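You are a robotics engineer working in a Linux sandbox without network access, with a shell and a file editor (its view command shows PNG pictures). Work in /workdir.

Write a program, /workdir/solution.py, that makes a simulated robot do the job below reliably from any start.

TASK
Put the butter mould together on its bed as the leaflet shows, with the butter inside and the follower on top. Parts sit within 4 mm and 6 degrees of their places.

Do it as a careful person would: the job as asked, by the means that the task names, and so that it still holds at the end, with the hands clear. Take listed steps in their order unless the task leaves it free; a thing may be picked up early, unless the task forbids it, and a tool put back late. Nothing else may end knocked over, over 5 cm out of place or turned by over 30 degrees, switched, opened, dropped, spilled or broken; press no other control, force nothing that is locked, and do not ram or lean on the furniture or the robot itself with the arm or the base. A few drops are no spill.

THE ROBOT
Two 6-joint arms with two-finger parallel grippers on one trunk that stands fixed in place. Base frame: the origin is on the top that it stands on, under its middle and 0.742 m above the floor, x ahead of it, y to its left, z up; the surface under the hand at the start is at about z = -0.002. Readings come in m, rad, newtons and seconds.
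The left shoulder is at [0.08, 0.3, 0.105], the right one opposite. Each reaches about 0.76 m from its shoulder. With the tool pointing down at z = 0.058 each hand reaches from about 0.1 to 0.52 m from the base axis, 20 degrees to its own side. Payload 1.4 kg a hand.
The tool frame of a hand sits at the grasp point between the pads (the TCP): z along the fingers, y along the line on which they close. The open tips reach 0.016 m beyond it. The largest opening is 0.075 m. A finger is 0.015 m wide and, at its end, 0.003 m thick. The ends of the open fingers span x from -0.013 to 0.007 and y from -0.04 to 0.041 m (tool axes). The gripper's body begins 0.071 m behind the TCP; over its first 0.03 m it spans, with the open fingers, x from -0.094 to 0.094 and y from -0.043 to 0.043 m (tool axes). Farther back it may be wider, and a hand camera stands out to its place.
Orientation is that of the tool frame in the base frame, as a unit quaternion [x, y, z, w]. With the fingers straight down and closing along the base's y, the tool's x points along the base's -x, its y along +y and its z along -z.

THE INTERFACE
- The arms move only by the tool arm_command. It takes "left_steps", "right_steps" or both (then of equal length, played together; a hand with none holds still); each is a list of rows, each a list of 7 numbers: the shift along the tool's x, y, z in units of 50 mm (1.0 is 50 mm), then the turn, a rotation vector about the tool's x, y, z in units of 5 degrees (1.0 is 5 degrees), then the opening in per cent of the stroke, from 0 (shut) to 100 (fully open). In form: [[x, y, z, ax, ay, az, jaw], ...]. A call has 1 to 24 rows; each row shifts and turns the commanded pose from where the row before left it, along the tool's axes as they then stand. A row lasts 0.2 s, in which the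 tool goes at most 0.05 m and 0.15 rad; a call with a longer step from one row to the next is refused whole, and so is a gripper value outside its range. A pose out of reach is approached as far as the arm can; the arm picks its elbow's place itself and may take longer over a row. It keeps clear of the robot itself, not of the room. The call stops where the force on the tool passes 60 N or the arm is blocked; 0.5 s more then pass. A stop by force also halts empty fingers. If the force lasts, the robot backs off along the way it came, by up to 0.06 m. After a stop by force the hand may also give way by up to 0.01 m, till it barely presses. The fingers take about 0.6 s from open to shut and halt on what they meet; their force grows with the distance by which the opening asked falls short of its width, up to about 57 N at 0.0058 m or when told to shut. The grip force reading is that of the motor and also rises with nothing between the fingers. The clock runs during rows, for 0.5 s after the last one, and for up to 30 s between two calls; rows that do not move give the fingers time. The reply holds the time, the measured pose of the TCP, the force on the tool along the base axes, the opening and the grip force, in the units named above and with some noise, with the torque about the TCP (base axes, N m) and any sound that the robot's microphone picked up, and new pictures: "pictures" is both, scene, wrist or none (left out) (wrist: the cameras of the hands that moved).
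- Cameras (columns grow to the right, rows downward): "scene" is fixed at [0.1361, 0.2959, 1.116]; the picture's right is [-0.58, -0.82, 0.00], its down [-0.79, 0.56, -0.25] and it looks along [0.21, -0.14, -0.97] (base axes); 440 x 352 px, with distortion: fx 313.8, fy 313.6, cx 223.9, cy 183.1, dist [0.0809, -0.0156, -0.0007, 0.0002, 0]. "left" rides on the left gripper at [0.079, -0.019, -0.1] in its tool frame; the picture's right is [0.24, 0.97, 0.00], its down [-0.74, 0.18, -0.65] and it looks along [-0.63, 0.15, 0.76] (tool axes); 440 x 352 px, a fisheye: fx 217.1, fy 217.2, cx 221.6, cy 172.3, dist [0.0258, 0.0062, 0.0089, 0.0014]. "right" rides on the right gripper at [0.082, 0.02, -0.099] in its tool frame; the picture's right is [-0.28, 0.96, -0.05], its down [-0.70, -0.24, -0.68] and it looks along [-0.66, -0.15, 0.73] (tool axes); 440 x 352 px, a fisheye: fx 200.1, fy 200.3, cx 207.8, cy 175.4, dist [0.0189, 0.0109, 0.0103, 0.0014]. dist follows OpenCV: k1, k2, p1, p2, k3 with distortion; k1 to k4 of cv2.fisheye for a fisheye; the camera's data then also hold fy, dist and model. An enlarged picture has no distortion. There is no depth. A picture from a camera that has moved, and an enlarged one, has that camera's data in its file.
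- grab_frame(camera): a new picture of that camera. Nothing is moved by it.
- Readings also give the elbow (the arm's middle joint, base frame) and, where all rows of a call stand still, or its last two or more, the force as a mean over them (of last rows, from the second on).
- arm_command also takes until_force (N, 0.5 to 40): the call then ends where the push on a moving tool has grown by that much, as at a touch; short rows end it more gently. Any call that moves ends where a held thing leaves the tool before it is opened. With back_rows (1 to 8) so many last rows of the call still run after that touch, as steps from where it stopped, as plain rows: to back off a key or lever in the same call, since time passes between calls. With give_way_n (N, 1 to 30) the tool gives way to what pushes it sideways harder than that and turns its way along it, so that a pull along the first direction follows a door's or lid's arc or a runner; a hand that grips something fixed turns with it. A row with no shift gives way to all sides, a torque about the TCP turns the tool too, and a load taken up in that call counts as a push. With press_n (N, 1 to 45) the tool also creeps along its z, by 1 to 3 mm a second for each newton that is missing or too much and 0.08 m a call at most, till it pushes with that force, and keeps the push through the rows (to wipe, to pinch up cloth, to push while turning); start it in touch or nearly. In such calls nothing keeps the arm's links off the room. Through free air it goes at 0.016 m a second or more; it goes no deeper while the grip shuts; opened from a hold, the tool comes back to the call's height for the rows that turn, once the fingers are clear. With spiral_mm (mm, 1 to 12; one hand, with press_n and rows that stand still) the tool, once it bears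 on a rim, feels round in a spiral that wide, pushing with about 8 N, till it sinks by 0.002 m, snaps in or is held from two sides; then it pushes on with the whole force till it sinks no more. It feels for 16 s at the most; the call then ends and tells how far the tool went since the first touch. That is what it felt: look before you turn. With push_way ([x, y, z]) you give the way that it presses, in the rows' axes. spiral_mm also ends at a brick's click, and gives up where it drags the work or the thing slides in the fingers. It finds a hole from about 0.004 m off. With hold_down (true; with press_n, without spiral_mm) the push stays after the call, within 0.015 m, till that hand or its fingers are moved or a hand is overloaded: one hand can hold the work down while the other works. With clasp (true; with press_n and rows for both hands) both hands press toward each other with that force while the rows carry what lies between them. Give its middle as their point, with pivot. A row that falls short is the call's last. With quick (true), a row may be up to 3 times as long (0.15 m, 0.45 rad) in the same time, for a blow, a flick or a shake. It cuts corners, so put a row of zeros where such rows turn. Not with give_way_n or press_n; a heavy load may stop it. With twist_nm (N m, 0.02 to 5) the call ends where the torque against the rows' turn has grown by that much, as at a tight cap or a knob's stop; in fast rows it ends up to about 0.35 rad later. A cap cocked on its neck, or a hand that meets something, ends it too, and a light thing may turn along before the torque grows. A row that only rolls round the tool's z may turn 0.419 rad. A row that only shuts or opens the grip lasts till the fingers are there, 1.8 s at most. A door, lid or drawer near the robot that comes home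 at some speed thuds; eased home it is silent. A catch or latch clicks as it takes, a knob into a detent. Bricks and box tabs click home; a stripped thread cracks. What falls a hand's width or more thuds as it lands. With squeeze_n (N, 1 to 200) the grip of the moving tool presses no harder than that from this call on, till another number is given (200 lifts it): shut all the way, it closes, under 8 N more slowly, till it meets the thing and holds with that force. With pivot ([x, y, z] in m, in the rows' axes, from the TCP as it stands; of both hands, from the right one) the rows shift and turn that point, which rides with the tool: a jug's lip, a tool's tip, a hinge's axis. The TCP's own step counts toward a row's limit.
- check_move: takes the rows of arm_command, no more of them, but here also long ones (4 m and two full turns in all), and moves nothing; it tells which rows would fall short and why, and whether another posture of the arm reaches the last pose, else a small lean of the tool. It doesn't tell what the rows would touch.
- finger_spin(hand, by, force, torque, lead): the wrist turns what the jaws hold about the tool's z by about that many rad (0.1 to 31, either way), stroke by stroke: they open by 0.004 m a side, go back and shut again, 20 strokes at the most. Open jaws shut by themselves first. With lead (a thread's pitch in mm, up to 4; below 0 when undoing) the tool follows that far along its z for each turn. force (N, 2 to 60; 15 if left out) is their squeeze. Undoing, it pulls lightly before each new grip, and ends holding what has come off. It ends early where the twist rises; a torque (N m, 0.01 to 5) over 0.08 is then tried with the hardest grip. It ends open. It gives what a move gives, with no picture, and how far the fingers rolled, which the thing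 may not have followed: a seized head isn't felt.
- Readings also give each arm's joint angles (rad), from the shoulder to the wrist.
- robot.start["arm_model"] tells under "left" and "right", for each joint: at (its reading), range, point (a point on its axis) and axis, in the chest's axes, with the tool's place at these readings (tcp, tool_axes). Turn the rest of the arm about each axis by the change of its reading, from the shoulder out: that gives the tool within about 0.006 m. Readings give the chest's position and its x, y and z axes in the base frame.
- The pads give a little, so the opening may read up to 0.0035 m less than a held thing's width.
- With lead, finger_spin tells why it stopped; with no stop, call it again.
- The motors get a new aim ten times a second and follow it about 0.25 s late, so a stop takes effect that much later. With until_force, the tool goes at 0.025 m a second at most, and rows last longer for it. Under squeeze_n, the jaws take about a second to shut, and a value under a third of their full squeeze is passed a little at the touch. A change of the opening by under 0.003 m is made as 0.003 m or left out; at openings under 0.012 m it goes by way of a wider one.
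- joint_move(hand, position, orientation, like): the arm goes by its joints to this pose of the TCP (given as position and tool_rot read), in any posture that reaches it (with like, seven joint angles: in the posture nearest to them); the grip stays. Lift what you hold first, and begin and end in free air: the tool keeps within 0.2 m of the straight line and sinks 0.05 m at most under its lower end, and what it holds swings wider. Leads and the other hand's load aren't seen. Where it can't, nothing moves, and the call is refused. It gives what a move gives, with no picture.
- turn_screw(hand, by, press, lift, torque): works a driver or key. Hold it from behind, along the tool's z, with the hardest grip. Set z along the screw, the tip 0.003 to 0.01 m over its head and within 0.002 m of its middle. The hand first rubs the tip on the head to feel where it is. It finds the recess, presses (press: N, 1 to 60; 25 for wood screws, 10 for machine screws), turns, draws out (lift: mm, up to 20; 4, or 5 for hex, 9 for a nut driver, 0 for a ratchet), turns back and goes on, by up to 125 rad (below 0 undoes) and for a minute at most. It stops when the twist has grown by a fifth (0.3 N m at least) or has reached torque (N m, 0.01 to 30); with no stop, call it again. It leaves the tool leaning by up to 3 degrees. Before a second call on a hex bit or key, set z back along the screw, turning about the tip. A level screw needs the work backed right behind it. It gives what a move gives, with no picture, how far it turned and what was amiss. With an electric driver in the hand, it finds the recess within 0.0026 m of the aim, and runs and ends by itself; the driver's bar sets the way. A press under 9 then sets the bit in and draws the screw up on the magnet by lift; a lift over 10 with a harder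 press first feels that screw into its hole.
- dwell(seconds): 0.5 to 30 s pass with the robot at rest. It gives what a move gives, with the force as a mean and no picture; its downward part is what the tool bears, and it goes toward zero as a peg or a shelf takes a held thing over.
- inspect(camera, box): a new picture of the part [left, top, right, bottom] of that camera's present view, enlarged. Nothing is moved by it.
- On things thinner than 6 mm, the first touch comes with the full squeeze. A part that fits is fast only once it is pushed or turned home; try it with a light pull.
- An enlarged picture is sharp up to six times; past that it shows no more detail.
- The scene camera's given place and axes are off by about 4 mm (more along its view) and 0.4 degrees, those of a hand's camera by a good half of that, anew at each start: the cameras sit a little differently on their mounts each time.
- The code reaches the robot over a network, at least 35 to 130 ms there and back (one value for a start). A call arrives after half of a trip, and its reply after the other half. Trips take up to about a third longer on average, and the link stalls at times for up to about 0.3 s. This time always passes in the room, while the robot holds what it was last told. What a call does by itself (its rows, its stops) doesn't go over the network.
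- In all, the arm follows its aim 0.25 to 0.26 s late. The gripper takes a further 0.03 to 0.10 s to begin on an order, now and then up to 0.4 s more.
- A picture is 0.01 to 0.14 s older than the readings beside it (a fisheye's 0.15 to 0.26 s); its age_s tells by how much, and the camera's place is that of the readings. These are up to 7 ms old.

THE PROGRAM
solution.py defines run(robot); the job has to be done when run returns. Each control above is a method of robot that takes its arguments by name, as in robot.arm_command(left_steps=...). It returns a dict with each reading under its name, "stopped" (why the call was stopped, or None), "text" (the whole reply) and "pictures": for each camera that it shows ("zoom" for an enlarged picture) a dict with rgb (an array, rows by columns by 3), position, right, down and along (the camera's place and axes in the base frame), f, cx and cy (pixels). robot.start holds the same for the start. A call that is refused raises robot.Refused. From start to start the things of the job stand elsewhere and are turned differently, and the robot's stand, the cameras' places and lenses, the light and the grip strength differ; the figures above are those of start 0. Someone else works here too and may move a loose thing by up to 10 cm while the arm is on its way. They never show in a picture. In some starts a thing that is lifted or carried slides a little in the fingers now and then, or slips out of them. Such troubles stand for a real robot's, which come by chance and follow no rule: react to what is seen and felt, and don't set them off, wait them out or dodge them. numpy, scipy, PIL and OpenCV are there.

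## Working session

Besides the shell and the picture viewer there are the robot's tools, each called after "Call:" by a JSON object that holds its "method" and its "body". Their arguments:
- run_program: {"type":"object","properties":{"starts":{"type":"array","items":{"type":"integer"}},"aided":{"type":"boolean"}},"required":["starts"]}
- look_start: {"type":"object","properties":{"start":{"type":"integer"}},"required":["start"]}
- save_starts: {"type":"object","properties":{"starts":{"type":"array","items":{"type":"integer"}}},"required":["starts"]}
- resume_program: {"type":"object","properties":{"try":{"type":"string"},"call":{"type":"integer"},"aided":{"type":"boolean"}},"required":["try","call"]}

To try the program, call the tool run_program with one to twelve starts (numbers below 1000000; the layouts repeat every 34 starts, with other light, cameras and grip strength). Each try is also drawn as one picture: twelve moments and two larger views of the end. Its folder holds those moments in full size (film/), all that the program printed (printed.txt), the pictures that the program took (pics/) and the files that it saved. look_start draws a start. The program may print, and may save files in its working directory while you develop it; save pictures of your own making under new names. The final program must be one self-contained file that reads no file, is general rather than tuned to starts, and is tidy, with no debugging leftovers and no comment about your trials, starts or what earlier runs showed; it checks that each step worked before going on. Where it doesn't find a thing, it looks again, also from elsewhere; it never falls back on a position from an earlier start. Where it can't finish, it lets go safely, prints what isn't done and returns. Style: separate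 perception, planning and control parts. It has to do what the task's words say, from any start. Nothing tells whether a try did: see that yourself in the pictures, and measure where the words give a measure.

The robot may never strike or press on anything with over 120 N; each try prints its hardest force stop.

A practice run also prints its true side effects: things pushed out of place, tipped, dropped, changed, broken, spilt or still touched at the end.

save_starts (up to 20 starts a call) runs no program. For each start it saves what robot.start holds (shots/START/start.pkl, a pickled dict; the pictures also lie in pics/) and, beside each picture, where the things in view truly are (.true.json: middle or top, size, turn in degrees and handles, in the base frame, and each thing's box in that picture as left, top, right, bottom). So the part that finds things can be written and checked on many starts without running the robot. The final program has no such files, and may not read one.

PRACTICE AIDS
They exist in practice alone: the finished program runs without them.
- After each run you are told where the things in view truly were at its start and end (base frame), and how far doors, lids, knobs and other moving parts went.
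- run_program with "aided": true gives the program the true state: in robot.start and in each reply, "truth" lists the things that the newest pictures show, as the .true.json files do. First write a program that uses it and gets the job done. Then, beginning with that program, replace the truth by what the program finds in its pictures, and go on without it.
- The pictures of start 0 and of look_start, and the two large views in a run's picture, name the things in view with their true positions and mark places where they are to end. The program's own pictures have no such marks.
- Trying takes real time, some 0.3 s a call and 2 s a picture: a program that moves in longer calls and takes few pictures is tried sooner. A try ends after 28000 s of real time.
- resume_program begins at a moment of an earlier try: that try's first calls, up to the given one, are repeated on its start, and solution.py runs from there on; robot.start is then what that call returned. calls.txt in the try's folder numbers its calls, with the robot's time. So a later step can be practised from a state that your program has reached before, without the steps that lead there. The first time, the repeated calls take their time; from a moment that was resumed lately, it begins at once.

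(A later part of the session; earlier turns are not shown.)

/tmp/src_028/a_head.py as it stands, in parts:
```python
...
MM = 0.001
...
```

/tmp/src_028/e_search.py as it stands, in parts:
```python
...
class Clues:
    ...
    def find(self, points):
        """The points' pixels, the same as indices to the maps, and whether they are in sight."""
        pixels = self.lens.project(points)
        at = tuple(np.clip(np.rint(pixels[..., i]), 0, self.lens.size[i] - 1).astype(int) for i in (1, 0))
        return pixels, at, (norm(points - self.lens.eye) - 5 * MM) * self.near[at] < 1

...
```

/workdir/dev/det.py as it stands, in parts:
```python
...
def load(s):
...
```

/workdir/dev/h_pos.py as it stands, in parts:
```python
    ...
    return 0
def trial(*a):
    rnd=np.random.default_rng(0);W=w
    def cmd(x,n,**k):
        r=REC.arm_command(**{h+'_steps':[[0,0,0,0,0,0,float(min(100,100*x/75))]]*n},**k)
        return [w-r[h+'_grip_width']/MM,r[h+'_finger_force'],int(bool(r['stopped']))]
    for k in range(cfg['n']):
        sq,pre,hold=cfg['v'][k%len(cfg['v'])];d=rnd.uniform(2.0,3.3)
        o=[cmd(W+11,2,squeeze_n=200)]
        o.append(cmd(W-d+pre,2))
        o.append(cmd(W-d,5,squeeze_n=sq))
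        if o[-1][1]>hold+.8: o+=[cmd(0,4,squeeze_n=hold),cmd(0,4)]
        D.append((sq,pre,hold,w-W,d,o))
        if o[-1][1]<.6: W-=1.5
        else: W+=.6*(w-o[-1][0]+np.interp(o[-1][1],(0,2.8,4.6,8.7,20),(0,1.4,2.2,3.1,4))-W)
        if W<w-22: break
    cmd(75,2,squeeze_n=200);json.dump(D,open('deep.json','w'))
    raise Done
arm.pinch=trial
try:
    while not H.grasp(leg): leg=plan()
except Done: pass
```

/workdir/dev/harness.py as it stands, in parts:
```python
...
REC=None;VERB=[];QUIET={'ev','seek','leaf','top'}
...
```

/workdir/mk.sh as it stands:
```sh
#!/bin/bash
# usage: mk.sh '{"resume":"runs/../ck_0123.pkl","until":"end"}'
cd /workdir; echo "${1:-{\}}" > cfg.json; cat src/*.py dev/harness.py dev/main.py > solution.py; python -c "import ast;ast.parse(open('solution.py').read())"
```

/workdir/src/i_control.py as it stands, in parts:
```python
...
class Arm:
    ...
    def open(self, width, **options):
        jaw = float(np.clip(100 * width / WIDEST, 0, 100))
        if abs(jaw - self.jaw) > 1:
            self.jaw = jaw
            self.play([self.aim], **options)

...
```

```bash
cd /workdir && rm -rf runs/056*/pics; cat > /tmp/a56.py <<'E'
import json,numpy as np,sys
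for r in sys.argv[2:]:
    D=json.load(open(f'runs/{r}/deep.json'))
    print(r,len(D))
    for sq,pre,hold,dw,d,o in D[:int(sys.argv[1])]:
        print(sq,pre,hold,'dw %.1f d %.1f'%(dw,d),' | '.join('%5.1f %4.1f%s'%(a-dw,b,'!'*c) for a,b,c in o[1:]))
E
python /tmp/a56.py 30 056_start377 056_start379 056_start391
```

```text
056_start377 22
200 4 1 dw 0.0 d 2.8  -0.8  0.5 |   3.3 10.6 |   5.3  5.3 |   5.0  5.5
7 4 1 dw 1.6 d 2.4  -1.7  0.0 |   3.0  4.9 |   3.0  5.3 |   3.0  4.9
200 4 2 dw 2.0 d 2.1  -2.1  0.1 |   3.0  5.1 |   3.0  5.0 |   3.0  5.3
200 7 1 dw 2.4 d 2.0  -5.2  0.1 |   2.6  5.9! |   4.6  4.3 |   3.3  5.8
200 4 1 dw 2.9 d 3.1  -1.3  0.0 |   3.4  8.1! |   2.8  5.3 |   2.8  5.7
7 4 1 dw 3.1 d 3.2  -0.5  0.1 |   3.2  0.0!
200 4 2 dw 4.6 d 2.8  -1.3  0.1 |   2.8  0.0
200 7 1 dw 6.1 d 2.9  -3.8  0.1 |   3.0  2.4 |   3.0  2.5 |   3.0  2.2
200 4 1 dw 7.3 d 2.7  -1.2  0.0 |   2.5  2.7 |   2.5  2.4 |   2.5  2.1
7 4 1 dw 8.1 d 3.2  -0.4  0.0 |   3.7  0.1!
200 4 2 dw 9.6 d 3.1  -0.9  0.0 |   3.2  0.4
200 7 1 dw 11.1 d 2.0  -5.4  0.0 |   1.4  0.1
200 4 1 dw 12.6 d 3.1  -1.2  0.1 |   2.6  0.0!
7 4 1 dw 14.1 d 2.0  -1.6  0.1 |   1.1  0.1
200 4 2 dw 15.6 d 2.9  -1.4  0.0 |   3.3  7.8! |   3.0  5.8 |   3.0  6.2
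200 7 1 dw 15.9 d 2.2  -4.5  0.2 |   2.0  3.3 |   2.0  3.6 |   2.0  3.3
200 4 1 dw 16.1 d 3.1  -1.3  0.1 |   5.5  7.5! |   5.9  5.6 |   5.5  5.5
7 4 1 dw 18.0 d 2.7  -1.1  0.1 |   1.9  0.0
200 4 2 dw 19.5 d 2.4  -1.6  0.1 |   3.5  3.7! |   4.9  5.5 |   4.9  5.5
200 7 1 dw 21.0 d 2.5  -4.8  0.1 |   3.4  7.0 |   3.4  5.7 |   3.4  5.7
200 4 1 dw 21.6 d 2.0  -2.3  0.1 |   2.8  6.7 |   2.8  5.8 |   2.8  5.6
7 4 1 dw 21.8 d 2.2  -1.5  0.1 |   1.9  2.9 |   1.9  3.3 |   1.9  2.7
056_start379 44
200 4 1 dw 0.0 d 2.8  -1.5  0.2 |   2.9  8.4! |   7.5  0.5 |   9.8 18.2
7 4 1 dw 3.6 d 2.4  -1.4  0.1 |   2.3  2.1 |   2.3  2.3 |   2.3  2.9
200 4 2 dw 4.1 d 2.1  -2.1  0.1 |   1.8  0.5
200 7 1 dw 5.6 d 2.0  -4.8  0.0 |   1.7  2.2 |   1.7  2.6 |   1.7  2.7
200 4 1 dw 5.8 d 3.1  -0.6  0.1 |   2.4  5.7 |   3.1  6.6 |   2.8  5.7
7 4 1 dw 6.0 d 3.2  -0.3  0.1 |   3.8 13.6! |   2.9  6.4 |   2.6  5.6
200 4 2 dw 6.1 d 2.8  -1.4  0.1 |   2.5  5.9! |   2.5  6.2 |   2.5  6.3
200 7 1 dw 6.1 d 2.9  -4.3  0.2 |   3.0  7.9! |   3.7 16.7 |   2.8  6.0
200 4 1 dw 6.3 d 2.7  -1.6  0.0 |   2.8  8.1! |   2.6  6.2 |   2.3  5.7
7 4 1 dw 6.2 d 3.2  -0.5  0.0 |   2.9  0.1!
200 4 2 dw 7.7 d 3.1  -0.7  0.1 |   3.5  0.0
200 7 1 dw 9.2 d 2.0  -5.2  0.1 |   2.0  0.1
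200 4 1 dw 10.7 d 3.1  -0.7  0.0 |   2.5  5.0 |   2.5  5.1 |   2.5  5.3
7 4 1 dw 10.8 d 2.0  -1.5  0.0 |   2.9  6.0 |   3.6  0.5 |   2.9  6.0
200 4 2 dw 11.0 d 2.9  -1.4  0.1 |   2.5  6.3 |   2.5  6.4 |   2.5  6.2
200 7 1 dw 11.0 d 2.2  -4.4  0.1 |   1.8  3.7 |   1.8  4.2 |   1.8  4.0
200 4 1 dw 10.9 d 3.1  -1.1  0.0 |   2.8  6.5 |   2.6  6.5 |   2.6  6.3
7 4 1 dw 10.9 d 2.7  -1.6  0.1 |   2.8  7.0 |   3.0  6.2 |   2.6  5.8
200 4 2 dw 11.0 d 2.4  -1.4  0.1 |   1.8  3.7 |   1.8  3.6 |   1.8  3.9
200 7 1 dw 11.0 d 2.5  -4.1  0.1 |   2.1  4.4 |   2.1  3.8 |   2.1  4.3
200 4 1 dw 10.9 d 2.0  -1.8  0.1 |   1.7  3.0 |   1.7  2.3 |   1.7  3.2
7 4 1 dw 11.0 d 2.2  -1.4  0.0 |   2.0  3.7 |   2.0  3.9 |   2.0  4.4
200 4 2 dw 10.9 d 2.9  -0.9  0.1 |   2.3  4.7 |   2.3  5.1 |   2.3  4.4
200 7 1 dw 11.0 d 2.8  -3.7  0.0 |   2.2  5.9 |   2.2  5.2 |   2.2  5.2
200 4 1 dw 10.9 d 2.8  -1.6  0.0 |   3.0  8.3! |   2.8  6.4 |   2.6  5.5
7 4 1 dw 11.0 d 2.5  -1.4  0.2 |   1.8  4.4 |   1.8  4.0 |   1.8  3.6
200 4 2 dw 11.1 d 3.3  -1.2  0.1 |   2.7  7.4 |   4.1  4.6 |   2.7  6.3
200 7 1 dw 11.1 d 3.3  -3.6  0.1 |   2.6  6.5 |   2.6  6.3 |   2.4  6.3
200 4 1 dw 11.0 d 2.9  -1.4  0.1 |   2.9  0.0!
7 4 1 dw 12.5 d 2.8  -1.6  0.1 |   1.4  0.0
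056_start391 108
200 4 1 dw 0.0 d 2.8  -1.5  0.1 |   2.9  6.9! |   4.5 15.4 |   4.1  6.3
7 4 1 dw 0.9 d 2.4  -1.8  0.2 |   2.7  5.2! |   2.7  4.8 |   2.7  4.5
200 4 2 dw 1.3 d 2.1  -1.6  0.0 |   1.8  3.7 |   1.8  3.0 |   1.8  3.7
200 7 1 dw 1.3 d 2.0  -5.2  0.0 |   2.9  6.8! |   3.6  5.7 |   3.5  5.7
200 4 1 dw 1.9 d 3.1  -1.1  0.1 |   2.9  5.7 |   3.8  6.2 |   3.6  6.0
7 4 1 dw 2.5 d 3.2  -1.3  0.1 |   3.1  7.5! |   3.6  7.2 |   3.2  5.6
200 4 2 dw 3.0 d 2.8  -1.2  0.1 |   2.0  4.3 |   2.0  4.6 |   2.0  3.9
200 7 1 dw 3.1 d 2.9  -3.9  0.0 |   2.4  4.0 |   2.4  4.0 |   2.4  4.6
200 4 1 dw 3.2 d 2.7  -0.8  0.1 |   2.3  5.1 |   2.5  5.5 |   2.5  5.5
7 4 1 dw 3.2 d 3.2  -0.7  0.1 |   3.3  8.3! |   3.8  9.2 |   4.2  6.7
200 4 2 dw 4.2 d 3.1  -0.9  0.1 |   2.4  4.7 |   2.4  4.6 |   2.4  4.0
200 7 1 dw 4.4 d 2.0  -5.0  0.1 |   1.5  3.4 |   1.5  3.0 |   1.5  3.2
200 4 1 dw 4.4 d 3.1  -0.4  0.2 |   2.5  6.2 |   3.1  6.9 |   2.9  5.8
7 4 1 dw 4.6 d 2.0  -1.6  0.0 |   3.5 10.4! |   2.8 18.1 |   2.4  6.0
200 4 2 dw 4.6 d 2.9  -1.5  0.0 |   3.0  8.5! |   2.9  7.0 |   2.7  6.7
200 7 1 dw 4.6 d 2.2  -4.3  0.0 |   2.0  4.6 |   2.0  4.1 |   2.0  3.7
200 4 1 dw 4.7 d 3.1  -1.0  0.1 |   3.1 10.3! |   2.8  7.0 |   2.4  6.1
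7 4 1 dw 4.6 d 2.7  -1.5  0.0 |   2.9  7.8! |   3.0  6.9 |   2.7  6.1
200 4 2 dw 4.7 d 2.4  -1.4  0.1 |   1.9  3.6 |   1.9  4.1 |   1.9  4.0
200 7 1 dw 4.6 d 2.5  -4.1  0.0 |   2.0  4.3 |   2.0  4.6 |   2.0  4.0
200 4 1 dw 4.7 d 2.0  -1.9  0.1 |   1.7  3.6 |   1.7  2.9 |   1.7  3.5
7 4 1 dw 4.7 d 2.2  -1.4  0.0 |   2.9  7.0! |   3.5  8.0 |   2.8  6.5
200 4 2 dw 4.8 d 2.9  -1.5  0.1 |   2.5  5.5 |   2.5  6.2 |   2.5  5.9
200 7 1 dw 4.8 d 2.8  -4.5  0.1 |   3.0  8.9! |   2.7  5.9 |   2.5  6.2
200 4 1 dw 4.7 d 2.8  -1.5  0.0 |   2.5  6.1 |   3.0  7.3 |   2.7  6.5
7 4 1 dw 4.8 d 2.5  -1.5  0.1 |   2.8  7.3! |   2.8  6.0 |   2.7  5.6
200 4 2 dw 4.9 d 3.3  -0.4  0.1 |   2.5  6.2 |   2.5  5.7 |   2.5  6.3
200 7 1 dw 4.9 d 3.3  -3.4  0.0 |   2.6  5.9 |   3.3  7.3 |   2.7  6.0
200 4 1 dw 5.0 d 2.9  -1.3  0.1 |   3.2  8.1! |   2.8  6.7 |   2.6  5.6
7 4 1 dw 5.1 d 2.8  -1.4  0.1 |   3.3  9.7! |   3.3  7.3 |   2.7  5.8
```

```bash
cd /workdir && cat > /tmp/b56.py <<'E'
import json,numpy as np,sys
cv=lambda F:np.interp(F,(0,2.8,4.6,6.2,8.7,20),(0,1.4,2.2,2.6,3.1,4))
R=[]
for r in sys.argv[1:]:
    D=json.load(open(f'runs/{r}/deep.json'))
    surf=[o[-1][0]-cv(o[-1][1]) if 1<o[-1][1]<6.8 else np.nan for *_,o in D]
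    for k in range(1,len(D)-1):
        sq,pre,hold,dw,d,o=D[k]
        if np.isnan(surf[k-1]): continue
        nxt=next((s for s in surf[k:] if not np.isnan(s)),np.nan)
        R.append((o[1][0]+pre-surf[k-1],sq,pre,o[2][0]-surf[k-1],o[2][1],o[2][2],nxt-surf[k-1],r[-3:]))
R.sort()
for x in R: print('%.1f %3d %d > %.1f %4.1f %d dent %.1f %s'%x,end='  ;  ' if R.index(x)%3<2 else '\n')
E
python /tmp/b56.py 056_start377 056_start379 056_start391
```

```text
1.2 200 7 > 2.4  7.0 0 dent -0.1 377  ;  1.3 200 4 > 2.5  7.1 0 dent -0.1 391  ;  1.3   7 4 > 2.0  4.9 0 dent -0.3 377
1.4 200 4 > 2.5  6.7 0 dent 0.0 377  ;  1.5 200 4 > 2.7  7.6 1 dent nan 391  ;  1.5 200 4 > 1.4  0.5 0 dent 1.5 379
1.6 200 7 > 2.4  5.9 1 dent 0.6 377  ;  1.6 200 4 > 2.7  5.1 0 dent 0.3 377  ;  1.6   7 4 > 2.1  5.2 1 dent -0.0 391
1.7 200 4 > 2.5  6.6 1 dent -0.3 379  ;  1.7   7 4 > 0.7  0.0 0 dent 2.8 377  ;  1.8 200 7 > 2.9  6.8 1 dent 1.0 391
1.8 200 7 > 1.3  3.4 0 dent -0.2 391  ;  2.0 200 4 > 1.7  2.7 0 dent 0.6 377  ;  2.0 200 4 > 3.3 13.3 1 dent -0.4 391
2.0 200 4 > 1.6  3.6 0 dent -0.1 391  ;  2.0 200 7 > 2.5  6.7 1 dent 0.1 391  ;  2.1 200 7 > 3.1  7.2 1 dent 0.2 391
2.1 200 7 > 1.5  3.9 0 dent -0.3 379  ;  2.2 200 4 > 1.6  3.7 0 dent -0.2 391  ;  2.2 200 4 > 3.8 11.8 1 dent 0.2 391
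2.2 200 4 > 1.7  3.0 0 dent 0.1 379  ;  2.2 200 4 > 2.7  9.0 1 dent -0.4 391  ;  2.2 200 4 > 1.8  3.3 0 dent 0.2 391
2.3   7 4 > 3.4 10.4 1 dent -0.2 391  ;  2.3 200 4 > 2.9  7.5 1 dent 0.4 391  ;  2.3 200 4 > 2.8  8.1 1 dent -0.2 379
2.4   7 4 > 2.8  6.8 0 dent 0.3 391  ;  2.4   7 4 > 2.8  7.5 1 dent 0.4 391  ;  2.4   7 4 > 3.4 14.0 1 dent -0.1 391
2.4 200 4 > 1.7  3.4 0 dent 0.2 391  ;  2.4 200 4 > 2.7  7.6 0 dent 0.0 391  ;  2.4 200 4 > 2.4  6.3 0 dent -0.1 391
2.4 200 4 > 3.1  8.1 1 dent 0.0 377  ;  2.4 200 7 > 1.8  4.1 0 dent -0.1 391  ;  2.4 200 7 > 1.9  3.3 0 dent 0.3 377
2.4   7 4 > 2.8  7.0 0 dent 0.1 379  ;  2.4 200 4 > 2.7  6.3 1 dent 2.2 391  ;  2.4 200 4 > 2.6  8.3 1 dent -0.2 391
2.4 200 4 > 2.9  9.7 1 dent -0.1 391  ;  2.4 200 4 > 3.0  8.5 1 dent -0.2 391  ;  2.5 200 4 > 3.1  8.3 1 dent 0.2 379
2.5 200 4 > 2.4  6.3 0 dent -0.2 379  ;  2.5   7 4 > 2.8  7.3 1 dent 0.2 391  ;  2.5 200 4 > 2.5  5.5 0 dent -0.1 391
2.5 200 7 > 1.8  3.9 0 dent 0.2 391  ;  2.5 200 4 > 2.5  5.7 0 dent 0.6 391  ;  2.5   7 4 > 2.9  6.0 0 dent 0.3 379
2.5 200 4 > 1.8  3.7 0 dent 0.3 391  ;  2.5 200 7 > 3.6 14.1 1 dent -0.2 379  ;  2.5 200 4 > 1.8  4.7 0 dent -0.1 391
2.5   7 4 > 2.7  7.0 0 dent 0.3 391  ;  2.5 200 4 > 1.8  4.3 0 dent 0.0 391  ;  2.5 200 4 > 2.7  6.7 0 dent 0.1 391
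2.5 200 4 > 5.3  7.5 1 dent 2.9 377  ;  2.5 200 7 > 3.0  8.9 1 dent -0.1 391  ;  2.5   7 4 > 1.7  4.4 0 dent -0.0 379
2.5 200 4 > 3.5 13.2 1 dent -0.0 391  ;  2.5 200 7 > 1.8  3.9 0 dent -0.2 391  ;  2.5 200 4 > 3.0  8.5 1 dent 0.0 391
2.5   7 4 > 3.2  9.7 1 dent 0.1 391  ;  2.5 200 4 > 2.5  5.9 1 dent -0.2 379  ;  2.6   7 4 > 2.7  7.8 0 dent -0.2 391
2.6 200 4 > 1.7  4.3 0 dent -0.1 391  ;  2.6 200 4 > 2.0  3.6 0 dent 0.2 391  ;  2.6   7 4 > 1.8  4.9 0 dent -0.3 391
2.6   7 4 > 3.0  7.8 1 dent 0.2 391  ;  2.6 200 7 > 1.9  4.2 0 dent 0.2 391  ;  2.6 200 4 > 1.9  3.6 0 dent -0.1 391
2.6 200 4 > 2.9  7.9 1 dent 0.0 391  ;  2.6   7 4 > 2.0  3.7 0 dent -0.1 379  ;  2.6 200 7 > 2.6  7.2 1 dent -0.1 391
2.6 200 4 > 2.6  6.1 0 dent 0.1 391  ;  2.6   7 4 > 2.7  7.4 0 dent -0.1 391  ;  2.6 200 4 > 1.8  3.7 0 dent -0.1 379
2.6 200 4 > 1.9  3.5 0 dent 0.1 391  ;  2.6 200 4 > 2.7  7.4 1 dent 0.0 391  ;  2.6   7 4 > 2.9  6.9 0 dent 0.1 391
2.6 200 4 > 2.0  3.5 0 dent 0.3 391  ;  2.6   7 4 > 2.9  7.0 1 dent 0.2 391  ;  2.6   7 4 > 1.8  4.7 0 dent -0.3 391
2.6   7 4 > 3.6 13.8 1 dent 0.3 391  ;  2.6 200 4 > 1.8  3.7 0 dent 0.2 391  ;  2.6   7 4 > 2.2  0.3 0 dent 1.6 391
2.6 200 4 > 3.1  8.1 1 dent 0.1 391  ;  2.7 200 4 > 1.9  3.8 0 dent 0.0 391  ;  2.7 200 4 > 2.1  3.5 0 dent 0.5 379
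2.7 200 7 > 2.9  9.6 0 dent -0.1 391  ;  2.7   7 4 > 3.2 11.9 1 dent -0.2 391  ;  2.7 200 4 > 3.3  0.2 1 dent 3.3 379
2.7   7 4 > 2.6  8.4 0 dent -0.3 379  ;  2.7   7 4 > 3.1  4.2 1 dent 1.4 391  ;  2.7 200 7 > 2.0  4.1 0 dent -0.2 391
2.7 200 7 > 2.0  4.6 0 dent 0.2 391  ;  2.7 200 7 > 1.9  3.7 0 dent -0.0 379  ;  2.7 200 4 > 1.9  4.2 0 dent -0.3 391
2.7 200 4 > 2.6  6.3 0 dent 0.0 391  ;  2.7 200 4 > 3.0  0.0 1 dent 4.5 379  ;  2.8 200 4 > 2.7  7.4 0 dent 0.0 379
2.8 200 7 > 2.1  4.5 0 dent -0.1 391  ;  2.8 200 4 > 2.4  6.6 0 dent -0.1 391  ;  2.8 200 7 > 3.1  7.9 1 dent 0.4 379
2.9   7 4 > 2.1  4.6 0 dent -0.0 391  ;  2.9 200 7 > 2.1  4.4 0 dent 0.0 379  ;  2.9 200 4 > 3.0 10.3 1 dent -0.3 391
2.9 200 4 > 2.1  4.9 0 dent -0.1 391  ;  2.9 200 4 > 2.8  6.5 0 dent 0.0 379  ;  2.9 200 7 > 2.0  4.3 0 dent 0.1 391
3.0 200 7 > 2.3  4.0 0 dent 0.1 391  ;  3.1   7 4 > 3.2  0.1 1 dent 7.3 377  ;  3.1 200 4 > 3.0 10.4 0 dent -0.1 391
3.1 200 4 > 3.0 10.6 0 dent 0.1 391  ;  3.1 200 4 > 2.2  5.1 0 dent -0.0 391  ;  3.1 200 4 > 2.1  5.7 0 dent -0.0 391
3.1 200 4 > 2.3  4.7 0 dent 0.2 379  ;  3.2 200 7 > 2.1  5.9 0 dent -0.2 379  ;  3.2 200 4 > 2.2  4.7 0 dent 0.1 391
3.2 200 4 > 2.2  5.7 0 dent 0.2 379  ;  3.2   7 4 > 3.0  0.0 1 dent 4.2 391  ;  3.3   7 4 > 7.3 33.8 1 dent 2.8 391
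3.3   7 4 > 2.2  5.6 0 dent -0.4 391  ;  3.3 200 4 > 2.4  5.9 0 dent 0.0 391  ;  3.3   7 4 > 3.3  8.3 1 dent 1.5 391
3.4   7 4 > 3.1  0.0 1 dent 4.8 377  ;  3.4 200 4 > 2.4  5.8 0 dent 0.0 379  ;  3.4 200 7 > 2.6  6.5 0 dent -0.2 379
3.4 200 7 > 2.3  5.2 0 dent -0.2 391  ;  3.5   7 4 > 3.3  0.1 1 dent 3.6 391  ;  3.5 200 7 > 2.4  6.4 0 dent -0.2 391
3.5   7 4 > 3.3  8.9 1 dent 0.4 391  ;  3.5 200 4 > 2.5  6.2 0 dent -0.2 391  ;  3.6   7 4 > 3.0  0.1 1 dent 4.7 379
3.6   7 4 > 3.7 13.6 1 dent 0.0 379  ;  3.6   7 4 > 3.3  0.2 1 dent 3.2 379  ;  3.6 200 7 > 2.5  6.1 0 dent -0.0 391
3.6 200 4 > 2.5  6.2 0 dent 0.4 391  ;  3.6 200 7 > 2.6  5.9 0 dent 0.2 391  ;  3.6 200 7 > 2.6  6.2 0 dent 0.0 391
3.7 200 7 > 2.6  6.2 0 dent 0.1 391  ;  3.7 200 7 > 2.6  6.2 0 dent 0.2 391  ;  
```

```bash
cd /workdir && python - <<'E'
s=open('dev/h_deep.py').read()
a=s.index('def trial');b=s.index('arm.pinch=trial')
s=s[:a]+'''def trial(*a):
    rnd=np.random.default_rng(0);W=w;sg=1
    def cmd(x,n,mv=0,**k):
        t=REC.last['time']
        r=REC.arm_command(**{h+'_steps':[[0,0,mv*(j==0),0,0,0,float(min(100,100*x/75))] for j in range(n)]},**k)
        return [w-r[h+'_grip_width']/MM,r[h+'_finger_force'],int(bool(r['stopped'])),r['time']-t,w-x,r['text'][:r['text'].find('time')][:200]]
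    V=list(itertools.product((3.5,6,15),(1,3),(0,.01)))
    for k in range(cfg['n']):
        pre,rows,mv=V[k%len(V)];d=rnd.uniform(1.3,2.2)
        if mv: sg=-sg
        o=[cmd(W+20,1,squeeze_n=200)]
        o.append(cmd(W-d+pre,2))
        o.append(cmd(W-d,rows,mv*sg))
        if o[-1][1]>1.8: o+=[cmd(0,3,squeeze_n=1)]
        else: o+=[cmd(W-d,2)]
        D.append((pre,rows,mv,w-W,d,o))
        if o[-1][1]<.6: W-=1.5
        else: W+=.7*(w-o[-1][0]+np.interp(o[-1][1],(0,2.8,4.6,8.7,20),(0,1.4,2.2,3.1,4))-W)
        if W<w-25: break
    cmd(75,2,squeeze_n=200);json.dump(D,open('deep.json','w'))
    raise Done
'''+s[b:]
open('dev/h_pos.py','w').write(s)
E
./mk.sh '{"hook":"h_pos.py","steps":0,"n":180}'
```

```text
(no output)
```

Call:
{"method": "run_program", "body": {"starts": [379,391], "aided": true}}

```text
start 379: the program ran to its end; ended at 386 s after 316 calls; force stops 0; side effects: bm butter broken; picture: runs/057_start379/film.png
truly, at the start (base frame, m): long mould side middle [0.5, -0.03, 0.03], turned -84.0 degrees; short mould end middle [0.431, 0.019, 0.025], turned 96.0 degrees; tie bar middle [0.477, -0.229, 0.003], turned 50.0 degrees; brass pin middle [0.16, -0.122, -0.002], turned -118.0 degrees; long mould side middle [0.551, -0.025, 0.03], turned -84.0 degrees; short mould end middle [0.443, -0.092, 0.025], turned 96.0 degrees; tie bar middle [0.406, -0.312, 0.003], turned -106.0 degrees; brass pin middle [0.191, -0.313, -0.002], turned 164.0 degrees; butter pat middle [0.233, 0.228, 0.014], turned -22.0 degrees; knobbed follower middle [0.14, 0.022, 0.018], turned 79.0 degrees; marble slab middle [0.387, 0.192, -0.005], turned -70.0 degrees; butter mould leaflet middle [0.633, 0.335, 0.113], turned -93.0 degrees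; pin holder middle [0.151, -0.174, 0.007], turned -66.0 degrees; board holder middle [0.494, -0.03, 0.0], turned -84.0 degrees; buttermilk jug middle [0.707, -0.498, 0.096], turned 117.0 degrees
truly, at the end (base frame, m): long mould side middle [0.5, -0.03, 0.03], turned -84.0 degrees; short mould end middle [0.431, 0.019, 0.025], turned 96.0 degrees; tie bar middle [0.477, -0.229, 0.003], turned 50.0 degrees; brass pin middle [0.16, -0.122, -0.002], turned -118.0 degrees; long mould side middle [0.551, -0.025, 0.03], turned -84.0 degrees; short mould end middle [0.443, -0.092, 0.025], turned 96.0 degrees; tie bar middle [0.406, -0.312, 0.003], turned -106.0 degrees; brass pin middle [0.191, -0.313, -0.002], turned 164.0 degrees; butter pat middle [0.232, 0.232, 0.014], turned -22.0 degrees; knobbed follower middle [0.14, 0.022, 0.018], turned 79.0 degrees; pin holder middle [0.151, -0.174, 0.007], turned -66.0 degrees; marble slab middle [0.387, 0.192, -0.005], turned -70.0 degrees; board holder middle [0.494, -0.03, 0.0], turned -84.0 degrees; butter mould leaflet middle [0.633, 0.335, 0.113], turned -93.0 degrees
Not in place: side, end, bar, pin, butter, follower.

start 391: the program ran to its end; ended at 927 s after 783 calls; force stops 0; side effects: bm butter broken; picture: runs/057_start391/film.png
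truly, at the start (base frame, m): long mould side middle [0.371, -0.112, 0.038], turned -169.0 degrees; short mould end middle [0.415, -0.037, 0.034], turned 11.0 degrees; tie bar middle [0.144, -0.185, 0.01], turned -143.0 degrees; brass pin middle [0.232, 0.243, 0.005], turned -121.0 degrees; long mould side middle [0.381, -0.164, 0.038], turned -169.0 degrees; short mould end middle [0.301, -0.059, 0.034], turned 11.0 degrees; tie bar middle [0.467, -0.264, 0.01], turned 146.0 degrees; brass pin middle [0.321, 0.228, 0.005], turned 154.0 degrees; butter pat middle [0.42, 0.265, 0.022], turned -132.0 degrees; knobbed follower middle [0.569, 0.213, 0.026], turned 80.0 degrees; board holder middle [0.37, -0.106, 0.007], turned -169.0 degrees; pin holder middle [0.111, 0.114, 0.021], turned -128.0 degrees; butter mould leaflet middle [0.758, -0.193, 0.123], turned -167.0 degrees; marble slab middle [0.652, 0.04, 0.002], turned 155.0 degrees
truly, at the end (base frame, m): long mould side middle [0.371, -0.112, 0.038], turned -169.0 degrees; short mould end middle [0.415, -0.037, 0.034], turned 11.0 degrees; tie bar middle [0.144, -0.185, 0.01], turned -143.0 degrees; brass pin middle [0.232, 0.243, 0.005], turned -121.0 degrees; long mould side middle [0.381, -0.164, 0.038], turned -169.0 degrees; short mould end middle [0.301, -0.059, 0.034], turned 11.0 degrees; tie bar middle [0.467, -0.264, 0.01], turned 146.0 degrees; brass pin middle [0.321, 0.228, 0.005], turned 154.0 degrees; butter pat middle [0.422, 0.264, 0.022], turned -133.0 degrees; knobbed follower middle [0.569, 0.213, 0.026], turned 80.0 degrees; board holder middle [0.37, -0.106, 0.007], turned -169.0 degrees
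Not in place: side, end, bar, pin, butter, follower.
```

```bash
cd /workdir && rm -rf runs/057*/pics; cat > /tmp/a57.py <<'E'
import json,numpy as np,sys,collections
G=collections.defaultdict(list);T=collections.Counter()
for r in sys.argv[1:]:
    D=json.load(open(f'runs/{r}/deep.json'));print(r,len(D),D[-1][3])
    for pre,rows,mv,dw,d,o in D:
        ex=lambda s:s[0]+s[1]/5.8-o[2][4]
        G[pre,rows,mv].append('%.0f%s%s'%(10*ex(o[2]),'!'*o[2][2],'' if abs(ex(o[3])-ex(o[2]))<.5 else '>%.0f'%(10*ex(o[3]))))
        for s in o: T[s[5][:150]]+=1
for k in sorted(G): print(k,*G[k])
print(T.most_common(6))
E
python /tmp/a57.py 057_start379 057_start391
```

```text
057_start379 63 24.214436366729473
057_start391 180 15.117296535746206
(3.5, 1, 0) 10! 4 15! 21 0 0 23>67 5 17!>53 20>32 1 5! 21>15 23 23 3 3 2 22 5 19
(3.5, 1, 0.01) 16 21 17! 24!>33 98!>32 -0 -2 23>65 -1 13>32 2 -2 4 18! 3 5 3 -1 4 5 22
(3.5, 3, 0) -1 20! 4! 1 2 22>16 4 16! 22>16 19!>13 21! 22 -0 21!>43 19! 22!>30 1 19!>25 23 3 0
(3.5, 3, 0.01) 4 4 -1 0 3 0 0 14!>20 13!>29 1 19 18>48 4! 14!>25 20>59 18! 0 19!>13 3! 12!
(6, 1, 0) 0 -0 20! 3 5 2 0 15!>20 -2 1 1 20!>57 1 2 1 22 2 19 19! 1
(6, 1, 0.01) 21 23!>17 20 4 1 24 23! 21!>59 1 4 2 18! 5 20! 3 1! 20! 18! 20! 20!>31
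(6, 3, 0) 3 0! 18! 3 23>17 22>29 0 14!>21 20 20 2! 3 16! 3 -0 0 4 3! 3 18!>10
(6, 3, 0.01) -1 4 -1 4! 2 22!>17 4 20! 0 -1 35!>16 -1 5 13! 21! 3 1 5! 20!>13 6
(15, 1, 0) 4 23 3 19!>45 1 18! 2 -0 3 1 18!>28 3 21 26! 4 20 4 0 6! 35!>17
(15, 1, 0.01) -0 2 16!>28 20!>14 4 3 21 3 4 4 4 22! 5 21>26 5! 19 19! 2 -0 16!>42
(15, 3, 0) 15!>21 0 4 1 1! 24! 18>47 15>24 1 5! 16!>56 18! 4 1 1 17 4 2 21! -0
(15, 3, 0.01) 15>24 17!>22 20! 21!>12 1 20 -1 -1 18!>30 0 1 14! 19! 4 21 17! 2! 1 19! 2
[('', 972)]
```

```bash
cd /workdir && cat > /tmp/b57.py <<'E'
import json,numpy as np,sys,collections,re
for r in sys.argv[1:]:
    D=json.load(open(f'runs/{r}/deep.json'))
    E=np.array([(o[1][0]-o[1][4],o[2][0]+o[2][1]/5.8-o[2][4],o[2][4],o[2][0],o[2][1],pre,o[2][3],d,o[1][4]) for pre,rows,mv,dw,d,o in D])
    print(r,'pre err hist',np.histogram(E[:,0],np.arange(-3,3.1,.5))[0])
    for name,col in (('asked',2),('preasked',8)):
        f=E[:,col]%1;print(name,[ '%d/%d'%((E[(f>=a)&(f<a+.1),1]>1).sum(),((f>=a)&(f<a+.1)).sum()) for a in np.arange(0,1,.1)])
        f=E[:,col]%3;print(name,[ '%d/%d'%((E[(f>=a)&(f<a+.3),1]>1).sum(),((f>=a)&(f<a+.3)).sum()) for a in np.arange(0,2.9,.3)])
    i=np.argsort(E[:,8]%1);print('pre err by frac',*['%.0f'%(10*x) for x in E[i,0][::2]])
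    i=np.argsort(E[:,2]%1);print('ex by frac',*['%.0f'%(10*x) for x in E[i,1][::2]])
    print('in time',''.join('X' if x>1 else '.' for x in E[:,1]))
E
python /tmp/b57.py 057_start379 057_start391
```

```text
057_start379 pre err hist [ 0  0  0  0  2 27 31  3  0  0  0  0]
asked ['0/4', '0/7', '4/7', '4/5', '6/8', '4/8', '2/7', '2/8', '2/3', '1/6']
asked ['2/7', '4/6', '1/3', '0/7', '1/3', '4/12', '1/4', '4/8', '5/6', '3/7']
preasked ['2/5', '2/9', '4/7', '3/4', '5/11', '2/7', '0/5', '2/8', '3/4', '2/3']
preasked ['3/6', '2/8', '1/5', '2/6', '1/4', '2/7', '1/3', '4/9', '5/7', '4/8']
pre err by frac 2 3 1 4 1 3 2 -2 -5 2 -6 0 4 1 -5 -0 3 -4 -1 -3 1 5 -1 5 4 -4 4 2 3 2 3 -1
ex by frac 4 0 4 0 3 -1 15 19 -0 20 23 21 1 20 1 20 3 24 -0 22 0 1 15 18 4 3 1 16 3 4 21 2
in time XX...X....XX.XX..X..X..XXX..XXX..X.XXX......XX.X.X....X.......X
057_start391 pre err hist [ 0  0  0  0  6 77 93  4  0  0  0  0]
asked ['9/18', '11/24', '6/15', '4/9', '5/15', '3/13', '6/14', '11/20', '14/24', '14/28']
asked ['2/6', '4/14', '12/21', '13/28', '6/12', '7/16', '23/42', '10/20', '5/13', '1/8']
preasked ['5/15', '11/24', '7/18', '11/17', '6/17', '7/16', '6/14', '10/17', '7/16', '13/26']
preasked ['3/11', '9/18', '9/18', '9/24', '14/22', '8/16', '15/32', '9/19', '4/11', '3/9']
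pre err by frac 2 0 0 -3 -0 -4 -4 3 5 2 -3 -1 3 6 -1 6 -5 -1 -3 3 1 3 3 -2 3 -5 3 5 4 4 2 2 2 -5 2 -0 3 2 -3 -1 -3 -2 -4 -5 5 1 4 3 0 -5 0 2 4 1 -5 -3 -1 3 -3 2 2 2 -1 3 -2 -4 -2 -2 -3 -0 0 -2 2 4 -1 -3 2 -0 -4 4 -3 -4 5 -2 -1 -5 -1 -4 5 -2
ex by frac 19 5 2 -0 20 2 16 5 16 17 4 17 23 19 21 13 1 4 1 19 20 19 1 16 3 4 22 2 4 35 22 0 0 23 -1 20 22 5 1 2 13 0 26 24 4 1 21 -2 20 18 12 18 20 2 0 17 23 0 5 -1 -0 18 18 20 19 2 23 4 19 3 22 16 15 18 22 -2 19 18 5 19 1 18 3 21 3 21 1 4 22 4
in time X....XXXX.XX.XX..X...XX.X.XXXXXX..X.XXXX..X....X..X...X.......XX...XX.X.X..XXX...XXXXXX...X.X..XX.XX.X.XXX....XX...X...X...XX...XXXX..X..X...X..X.XXXX..........XX.X..XXXX.X.XX.XX..
```

```bash
cd /workdir && cat > /tmp/b57.py <<'E'
import json,numpy as np,sys,collections,re
for r in sys.argv[1:]:
    D=json.load(open(f'runs/{r}/deep.json'))
    E=np.array([(o[1][0]-o[1][4],o[2][0]+o[2][1]/5.8-o[2][4],o[2][4],o[2][0],o[2][1],pre,o[2][3],d,o[1][4],o[1][0]) for pre,rows,mv,dw,d,o in D])
    P=np.arange(.2,4,.001)
    for name,x,y in (('pre err',E[:,8],E[:,0]),('extra',E[:,2],(E[:,1]>1)*1.),('pre pos',E[:,9],np.ones(len(E)))):
        if name!='pre pos': y=(y-y.mean())/y.std()
        A=np.abs(np.exp(2j*np.pi*x[None]/P[:,None])@y)/len(y);i=np.argsort(-A)[:3];print(r,name,P[i].round(3),A[i].round(2))
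    X=E[:,1]>1
    print('corr pre err',np.corrcoef(E[:,0],X)[0,1],'d',np.corrcoef(E[:,7],X)[0,1],'time',np.corrcoef(E[:,6],X)[0,1])
    print('clean F',np.sort(E[~X,4]).round(1)[::3]);print('extra F',np.sort(E[X,4]).round(1)[::2])
    print('clean corr',np.corrcoef(E[~X,0],E[~X,1])[0,1])
E
python /tmp/b57.py 057_start379 057_start391
```

```text
057_start379 pre err [0.245 0.246 1.584] [0.41 0.31 0.29]
057_start379 extra [0.229 0.23  0.263] [0.31 0.31 0.29]
057_start379 pre pos [0.23  0.231 0.229] [0.75 0.44 0.39]
corr pre err -0.38967366523672164 d 0.09915094375840047 time -0.014211636643260559
clean F [0.  0.  0.1 0.9 1.5 1.7 2.1 2.6 2.8 3.3 3.6 4.1 5.5]
extra F [ 4.9  5.   5.4  5.6  5.8  6.4  6.5  6.6  6.8  7.7  7.9  8.1 34.4]
clean corr 0.12098839633728105
057_start391 pre err [0.356 0.355 0.357] [0.17 0.17 0.17]
057_start391 extra [0.693 0.692 0.694] [0.17 0.17 0.17]
057_start391 pre pos [0.225 0.226 0.224] [0.49 0.42 0.36]
corr pre err -0.3563172727545347 d 0.07585033225820985 time -0.13921240862283746
clean F [0.  0.1 0.9 1.6 1.8 1.9 2.  2.1 2.2 2.4 2.5 2.5 2.6 2.7 2.8 2.9 2.9 3.
 3.1 3.1 3.2 3.4 3.5 3.5 3.7 3.7 3.9 3.9 4.  4.1 4.2 4.5 6.5]
extra F [ 4.1  5.2  5.6  5.7  6.   6.   6.1  6.2  6.2  6.2  6.2  6.3  6.4  6.5
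  6.5  6.6  6.6  6.6  6.6  6.7  6.8  6.8  6.8  6.8  6.9  7.   7.1  7.1
  7.2  7.2  7.2  7.3  7.4  7.5  7.5  7.5  7.6  8.   8.1  8.3  8.9 13.5]
clean corr 0.32853231611284806
```

```bash
cd /workdir && cat > /tmp/b57.py <<'E'
import json,numpy as np,sys,collections,re
D=sum([json.load(open(f'runs/{r}/deep.json')) for r in sys.argv[1:]],[])
for P in (3.5,6,15):
    L=sorted((o[1][0]-o[1][4],o[2][0]+o[2][1]/5.8-o[2][4],o[2][1]) for pre,rows,mv,dw,d,o in D if pre==P)
    print(P,*['%.0f:%.0f%s'%(10*a,10*b,'o'*(c<.6)) for a,b,c in L])
for pre,rows,mv,dw,d,o in D[63+60:63+85]:
    print(' | '.join('%6.2f %6.2f %4.1f'%(s[4],s[0],s[1]) for s in o))
E
python /tmp/b57.py 057_start379 057_start391
```

```text
3.5 -5:-1 -5:0 -5:0 -4:0 -4:1 -4:1 -4:2 -4:1 -4:0 -4:2 -4:4 -3:4 -3:0 -3:4o -3:4 -2:3 -2:3 -2:3 -2:13 -2:4o -2:3 -2:3 -1:4 -1:5 -1:5 -1:3 -1:5 -1:23 -1:20 -0:19 -0:21 -0:4 0:14 0:2 0:5 0:14 1:19 1:19 1:5 1:18 1:22 1:10 1:23 2:21 2:23 2:15 2:16 2:22 2:-2o 2:24 2:17 2:4o 2:23 2:19 2:19 2:18 2:21 3:16 3:20 3:18 3:-1 3:98 3:12 3:21 3:-1o 3:0o 3:21 3:22 3:17 3:-0 3:20 4:22 4:22 4:22 4:3o 4:1o 4:23 4:19 5:-2 5:13 5:-0 5:-1 5:0
6 -6:13 -5:18 -5:20 -5:16 -5:18 -5:24 -5:20 -4:20 -4:21 -3:20 -3:18 -3:23 -3:18 -3:14 -3:20 -3:20 -3:22 -3:19 -3:20 -2:20 -2:21 -2:-2 -2:20 -2:22 -2:1o -2:21 -2:-1 -2:0o -2:-1o -1:3o -1:15 -1:-1 -1:22 -1:2o -1:20 -1:0 -1:35 -1:-1 -0:20 -0:19 -0:0 -0:0o 0:23 0:23 1:1 1:1 1:-0 1:1 1:-0 1:2 1:1 1:1 2:0 2:2 2:1 2:0 2:3 2:3 2:3 2:2 2:3 3:3 3:2 3:1 3:5 3:3 3:4 3:1 4:2 4:4 4:3 4:4 4:5 4:4 4:4 4:5 5:6 5:5 5:4 5:3
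15 -6:15 -5:21 -5:21 -5:19 -5:21 -4:16 -4:23 -4:17 -4:16 -4:14 -4:20 -4:18 -4:16 -4:18 -3:20 -3:20 -3:18 -3:17 -3:19 -3:15 -3:17 -3:21 -2:18 -2:18 -2:19 -2:20 -2:19 -1:22 -1:19 -1:1 -1:21 -1:24 -1:35 -1:21 -0:-0 -0:15 -0:2 -0:-1 0:26 0:-0 0:-1 0:0 0:-0 1:1 1:1 1:1 1:1 1:1 2:-0 2:0 2:1 2:2 2:0 2:2 2:1 2:4 2:3 2:3 3:1 3:2 3:4 3:5 3:2 3:4 3:5 3:4 3:3 3:1 3:5 4:2 4:4 4:4 4:3 4:4 4:4 4:3 5:4 5:4 6:4 6:6
 -8.98  -8.74  0.0 |   9.18   9.26  0.0 |  12.68  12.66  3.0 |  55.66  12.66  3.0
 -8.88  -8.44  0.0 |   9.10   9.56  0.0 |  12.60  12.06  1.9 |  55.66  12.06  2.3
 -9.03  -8.74  0.1 |   8.85   9.26  0.0 |  12.35  13.56  6.0 |  55.66  13.36  5.4
 -9.02  -8.64  0.0 |   9.30   9.36  0.1 |  12.80  13.56  6.6 |  55.66  13.76  6.9
 -8.97  -9.34  0.0 |   6.60   6.66  0.0 |  12.60  12.26  2.5 |  55.66  12.26  2.2
 -8.88  -8.74  0.1 |   7.02   7.26  0.0 |  13.02  12.66  3.3 |  55.66  12.66  3.5
 -9.00  -9.34  0.0 |   6.48   6.66  0.0 |  12.48  12.26  2.5 |  55.66  12.26  2.0
 -8.82  -8.74  0.0 |   7.33   7.26  0.1 |  13.33  14.46 13.5 |  55.66  13.76  6.5
 -8.85  -8.44  0.0 |  -2.22  -2.44  0.1 |  12.78  13.56  6.1 |  55.66  14.46  6.8
 -8.41  -8.64  0.1 |  -2.02  -1.54  0.1 |  12.98  12.86  3.1 |  55.66  12.86  3.7
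 -8.78  -8.24  0.0 |  -1.92  -2.34  0.0 |  13.08  13.56  6.3 |  55.66  14.96 21.5
 -8.97  -8.94  0.1 |  -1.83  -1.94  0.0 |  13.17  12.66  3.4 |  55.66  12.66  3.0
 -8.87  -8.44  0.1 |   9.32   9.56  0.1 |  12.82  13.76  7.0 |  55.66  13.36  5.8
 -9.04  -8.64  0.0 |   9.62   9.36  0.1 |  13.12  12.86  4.1 |  55.66  12.86  3.7
 -8.97  -9.34  0.1 |   9.28   9.76  0.0 |  12.78  12.26  3.0 |  55.66  12.26  2.7
 -9.06  -8.64  0.0 |   9.13   9.36  0.1 |  12.63  13.36  6.2 |  55.66  14.76 15.6
 -8.94  -9.34  0.0 |   6.92   6.66  0.2 |  12.92  13.76  7.0 |  55.66  14.96 21.1
 -9.01  -9.34  0.1 |   7.18   6.66  0.1 |  13.18  13.76  7.4 |  55.66  13.56  5.9
 -8.95  -8.64  0.0 |   7.20   7.46  0.0 |  13.20  12.86  3.8 |  55.66  12.86  3.5
 -8.88  -9.34  0.1 |   6.83   6.66  0.0 |  12.83  12.26  2.9 |  55.66  12.26  2.2
 -8.86  -8.64  0.1 |  -1.87  -1.54  0.0 |  13.13  12.86  3.2 |  55.66  12.86  3.8
 -8.95  -9.34  0.1 |  -2.20  -2.34  0.0 |  12.80  13.76  7.2 |  55.66  13.76  6.6
 -8.90  -9.54  0.0 |  -2.13  -2.44  0.1 |  12.87  13.56  6.2 |  55.66  13.76  6.9
 -8.93  -9.34  0.0 |  -1.93  -2.34  0.1 |  13.07  13.56  5.6 |  55.66  13.56  6.1
 -8.96  -8.64  0.0 |   9.21   9.36  0.0 |  12.71  13.76  7.1 |  55.66  13.76  7.1
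```

```bash
cd /workdir && python - <<'E'
import pickle,glob,collections
c=collections.Counter()
for f in glob.glob('shots/*/start.pkl')[:60]:
    s=pickle.load(open(f,'rb'));c[s['left_grip_width']]+=1;c[s['right_grip_width']]+=1
print(c)
E
cat dev/ed.py; grep -n "butter" src/[a-h]*.py | cut -c1-200; sed -n '/^def grips/,/^def pokes/p' src/h_route.py; grep -n "Hands.butter" dev/harness.py
```

```text
Counter({0.075: 52, 0.0749: 38, 0.0751: 26, 0.0752: 4})
def sub(f,a,b,n=1):
    f='/workdir/src/'+f if not f.startswith('/') else f
    s=open(f).read();assert s.count(a)>=1,('missing',f,a[:60]);assert n!=1 or s.count(a)==1,('many',f,a[:60]);open(f,'w').write(s.replace(a,b))
def between(f,a,b,new):
    f='/workdir/src/'+f if not f.startswith('/') else f
    s=open(f).read();assert s.count(a)==1,(s.count(a),a);i=s.index(a);j=s.index(b,i+len(a)) if b else len(s);open(f,'w').write(s[:i]+new+s[j:])
src/a_head.py:1:"""Assembles the butter mould: sides, ends, tie bars, pins, butter, follower.
src/c_kit.py:11:    MASSES = dict(side=0.14, end=0.03, bar=0.03, pin=0.05, butter=0.22, follower=0.08, block=0.08)
src/c_kit.py:15:        spacings = dict(bed=2, holder=3, side=1.5, end=1.5, bar=1, pin=0.7, butter=2, follower=1.5, block=2)
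src/c_kit.py:71:    def butter(shape):
src/c_kit.py:100:                    butter=[self.at()], follower=[self.at(z=46)])
src/c_kit.py:121:                      butter=[(90, 0), (0, 90)], follower=[(90, 0), (111, 0), (180, 0)]).get(kind, [])
src/e_search.py:275:    if body.kind == "butter" and picture.ground is not None and norm(picture.eye - body.centre) > 0.22:      # unlike wood, it is plain
src/f_scene.py:177:    LOOSE = ("butter", "follower", "block", "bar", "bar", "pin", "pin")
src/h_route.py:23:        "butter": [((0, 0, height), y, 53, -z, 40, cost) for height, cost in ((36, 0), (40, 0.1), (43, 0.4))],
src/h_route.py:31:        "butter": [((along, 0, 28), y, 53, -z, 70, 0.8 + along / 10) for along in (0, 10, 20)],
src/h_route.py:41:        "butter": [((along, 0, 23), axis, width, -x, 130, along / 10) for along in (0, 20) for axis, width in ((y, 53), (z, 46))],
src/h_route.py:44:    if need and kind in ("side", "end", "butter"):       # a shallow pinch, askew to the faces, reaches farthest
src/h_route.py:47:            depth, tilted = 12 if kind == "butter" else 9, turn(x=skew)[:3, :3]
src/h_route.py:352:        play = (0.35, 0.35, 1) if part.kind == "butter" else 1
src/h_route.py:454:        reach = out + (0 if part.kind in ("butter", "follower") else 2.5 * MM)
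def grips(kit, kind, figure, need=0):
    """Ways to hold a part: tool poses in its frame, the widths between the pads, and costs.

    Each fan of grips is given by the middle of the pads, the closing axis, the width along that, the usual
    direction of the fingers, the degrees that they may swing either way about the axis, and a cost.
    A need of 1 adds awkward grips for parts that lie far off or hemmed in, and 2 those for overturned parts.
    """
    x, y, z = np.eye(3)
    knob = [np.array([np.sin(a), np.cos(a), 0]) for a in np.arange(6) * np.pi / 6]
    fans = {
        "side": [((along, 0, 44), y, 16, -z, 70, abs(along) / 80) for along in (0, -25, 25)],
        "end": [((along, 0, 41), y, 12, -z, 60, abs(along) / 60) for along in (0, -8, 8)],
        "bar": [((-1, 0, 12), y, 26, -z, 60, 0), ((-5, 0, 14), y, 26, -z, 60, 0.2), ((36, 0, 10), y, 18, -z, 50, 0.8),
                ((0, 0, 23), x, 24, -z, 70, 0.8), ((0, -8, 22), x, 24, -z, 45, 1.3), ((0, 8, 22), x, 24, -z, 45, 1.3)],
        "pin": [((0, 0, 0), y, 18, -z, 120, 0)],
        "butter": [((0, 0, height), y, 53, -z, 40, cost) for height, cost in ((36, 0), (40, 0.1), (43, 0.4))],
        "follower": [((0, 0, 45), axis, 30, -z, 60, 0) for axis in knob],
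        "block": [((along, 0, 0), axis, width, -x, 130, along / 50) for along in (0, 20) for axis, width in ((y, 44), (z, 32))],
    }[kind] + (need > 0) * {
        "side": [((along, 0, 48), y, 16, -z, 70, 1.5) for along in (-55, 55)],
        "end": [((along, 0, 43), y, 12, -z, 70, 1) for along in (-18, 18)],
        "bar": [((along, 0, 10), y, 18, -z, 60, 1.2) for along in (60, 85)],
        "pin": [((0, 0, -22), z, 60, x, 0, 2), ((0, 0, -24), y, 7, x, 40, 2), ((0, 0, -41), y, 7, x, 50, 2.5)],
        "butter": [((along, 0, 28), y, 53, -z, 70, 0.8 + along / 10) for along in (0, 10, 20)],
        "follower": [((0, 0, 45), axis, 30, -z, 120, 1) for axis in knob],
    }.get(kind, []) + (need > 1) * {
        "side": [((along, 0, 33), z, 66, y, 170, (along / 45) ** 2) for along in (0, -30, 30, -72, 72)]
                + [((along, 0, 20), y, 16, z, 60, abs(along) / 40) for along in (0, -55, 55)]
                + [((sign * 85, 0, 33), y, 16, -sign * x, 80, 3) for sign in (-1, 1)],
        "end": [((along, 0, 29), z, 58, y, 170, 0) for along in (0, 12, 24)] + [((22, 0, 29), y, 12, -x, 60, 0), ((0, 0, 12), x, 68.4, y, 60, 1)],
        "bar": [((along, 0, 6), axis, width, usual, 170, 0) for along in (40, 70, 100) for axis, width, usual in ((y, 18, z), (z, 12, y))]
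               + [((0, 0, 11), y, 26, z, 120, 0), ((0, 0, 12), z, 24, y, 170, 0)],
        "pin": [((0, 0, -38), y, 7, x + z, 50, 0)],
        "butter": [((along, 0, 23), axis, width, -x, 130, along / 10) for along in (0, 20) for axis, width in ((y, 53), (z, 46))],
        "follower": [((along, 0, 7), y, 55.8, z, 170, along / 40) for along in (0, 30)] + [((36, 0, 9), z, 18, -x, 120, 1)],
    }.get(kind, [])
    if need and kind in ("side", "end", "butter"):       # a shallow pinch, askew to the faces, reaches farthest
        width, top = np.ptp(kit.shapes[kind].blocks[0, 1:], axis=1) / kit.mm
        for skew in np.array([-19, -10, 10, 19] + [-27, 27] * (kind == "side")) * DEG:
            depth, tilted = 12 if kind == "butter" else 9, turn(x=skew)[:3, :3]
            middle = (top - depth - width / 2 * np.tan(abs(skew))) * z + 8 * tilted[:, 2]
            fans.append((middle, tilted[:, 1], width / np.cos(skew) + depth * np.sin(abs(skew)), -tilted[:, 2], 40, 1.5 + 18 * skew ** 2))
    found = []
    for middle, axis, width, usual, swing, cost in fans:
        balls = figure.hand_balls(width * kit.mm + 0.014)
        for degrees, flip in itertools.product(range(-swing, swing + 1, 5 if kind == "pin" else 10), (1, -1)):
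            along, closing = apply(turn(*axis * degrees * DEG), unit(usual)), flip * axis
            grip = pose(np.column_stack([np.cross(closing, along), closing, along]), np.multiply(middle, kit.mm)) @ PAD
            grip = grip @ shift(z=-0.002 if kind == "pin" else -0.003 * (axis is z))
            gaps = gaps_to(kit.shapes[kind].blocks, apply(grip, balls[:, :3])) - balls[:, 3]
            twin = flip < 0 and kind == "pin" and axis is y
            if not twin and width * kit.mm < WIDEST - 0.003 and (gaps > np.where(balls[:, 2] < -0.07, 0.004, -0.004)).all():
                found.append((grip, width * kit.mm, cost))
    return found


def pokes(part, point, way, figure):
31:Hands.butter_slips=0;Hands.butter_lack=0.0;Limb.setbacks=[];Scene.facings={};Kinematics.offsets=np.zeros(6);Shape.hue=Hue(WHITE)
```

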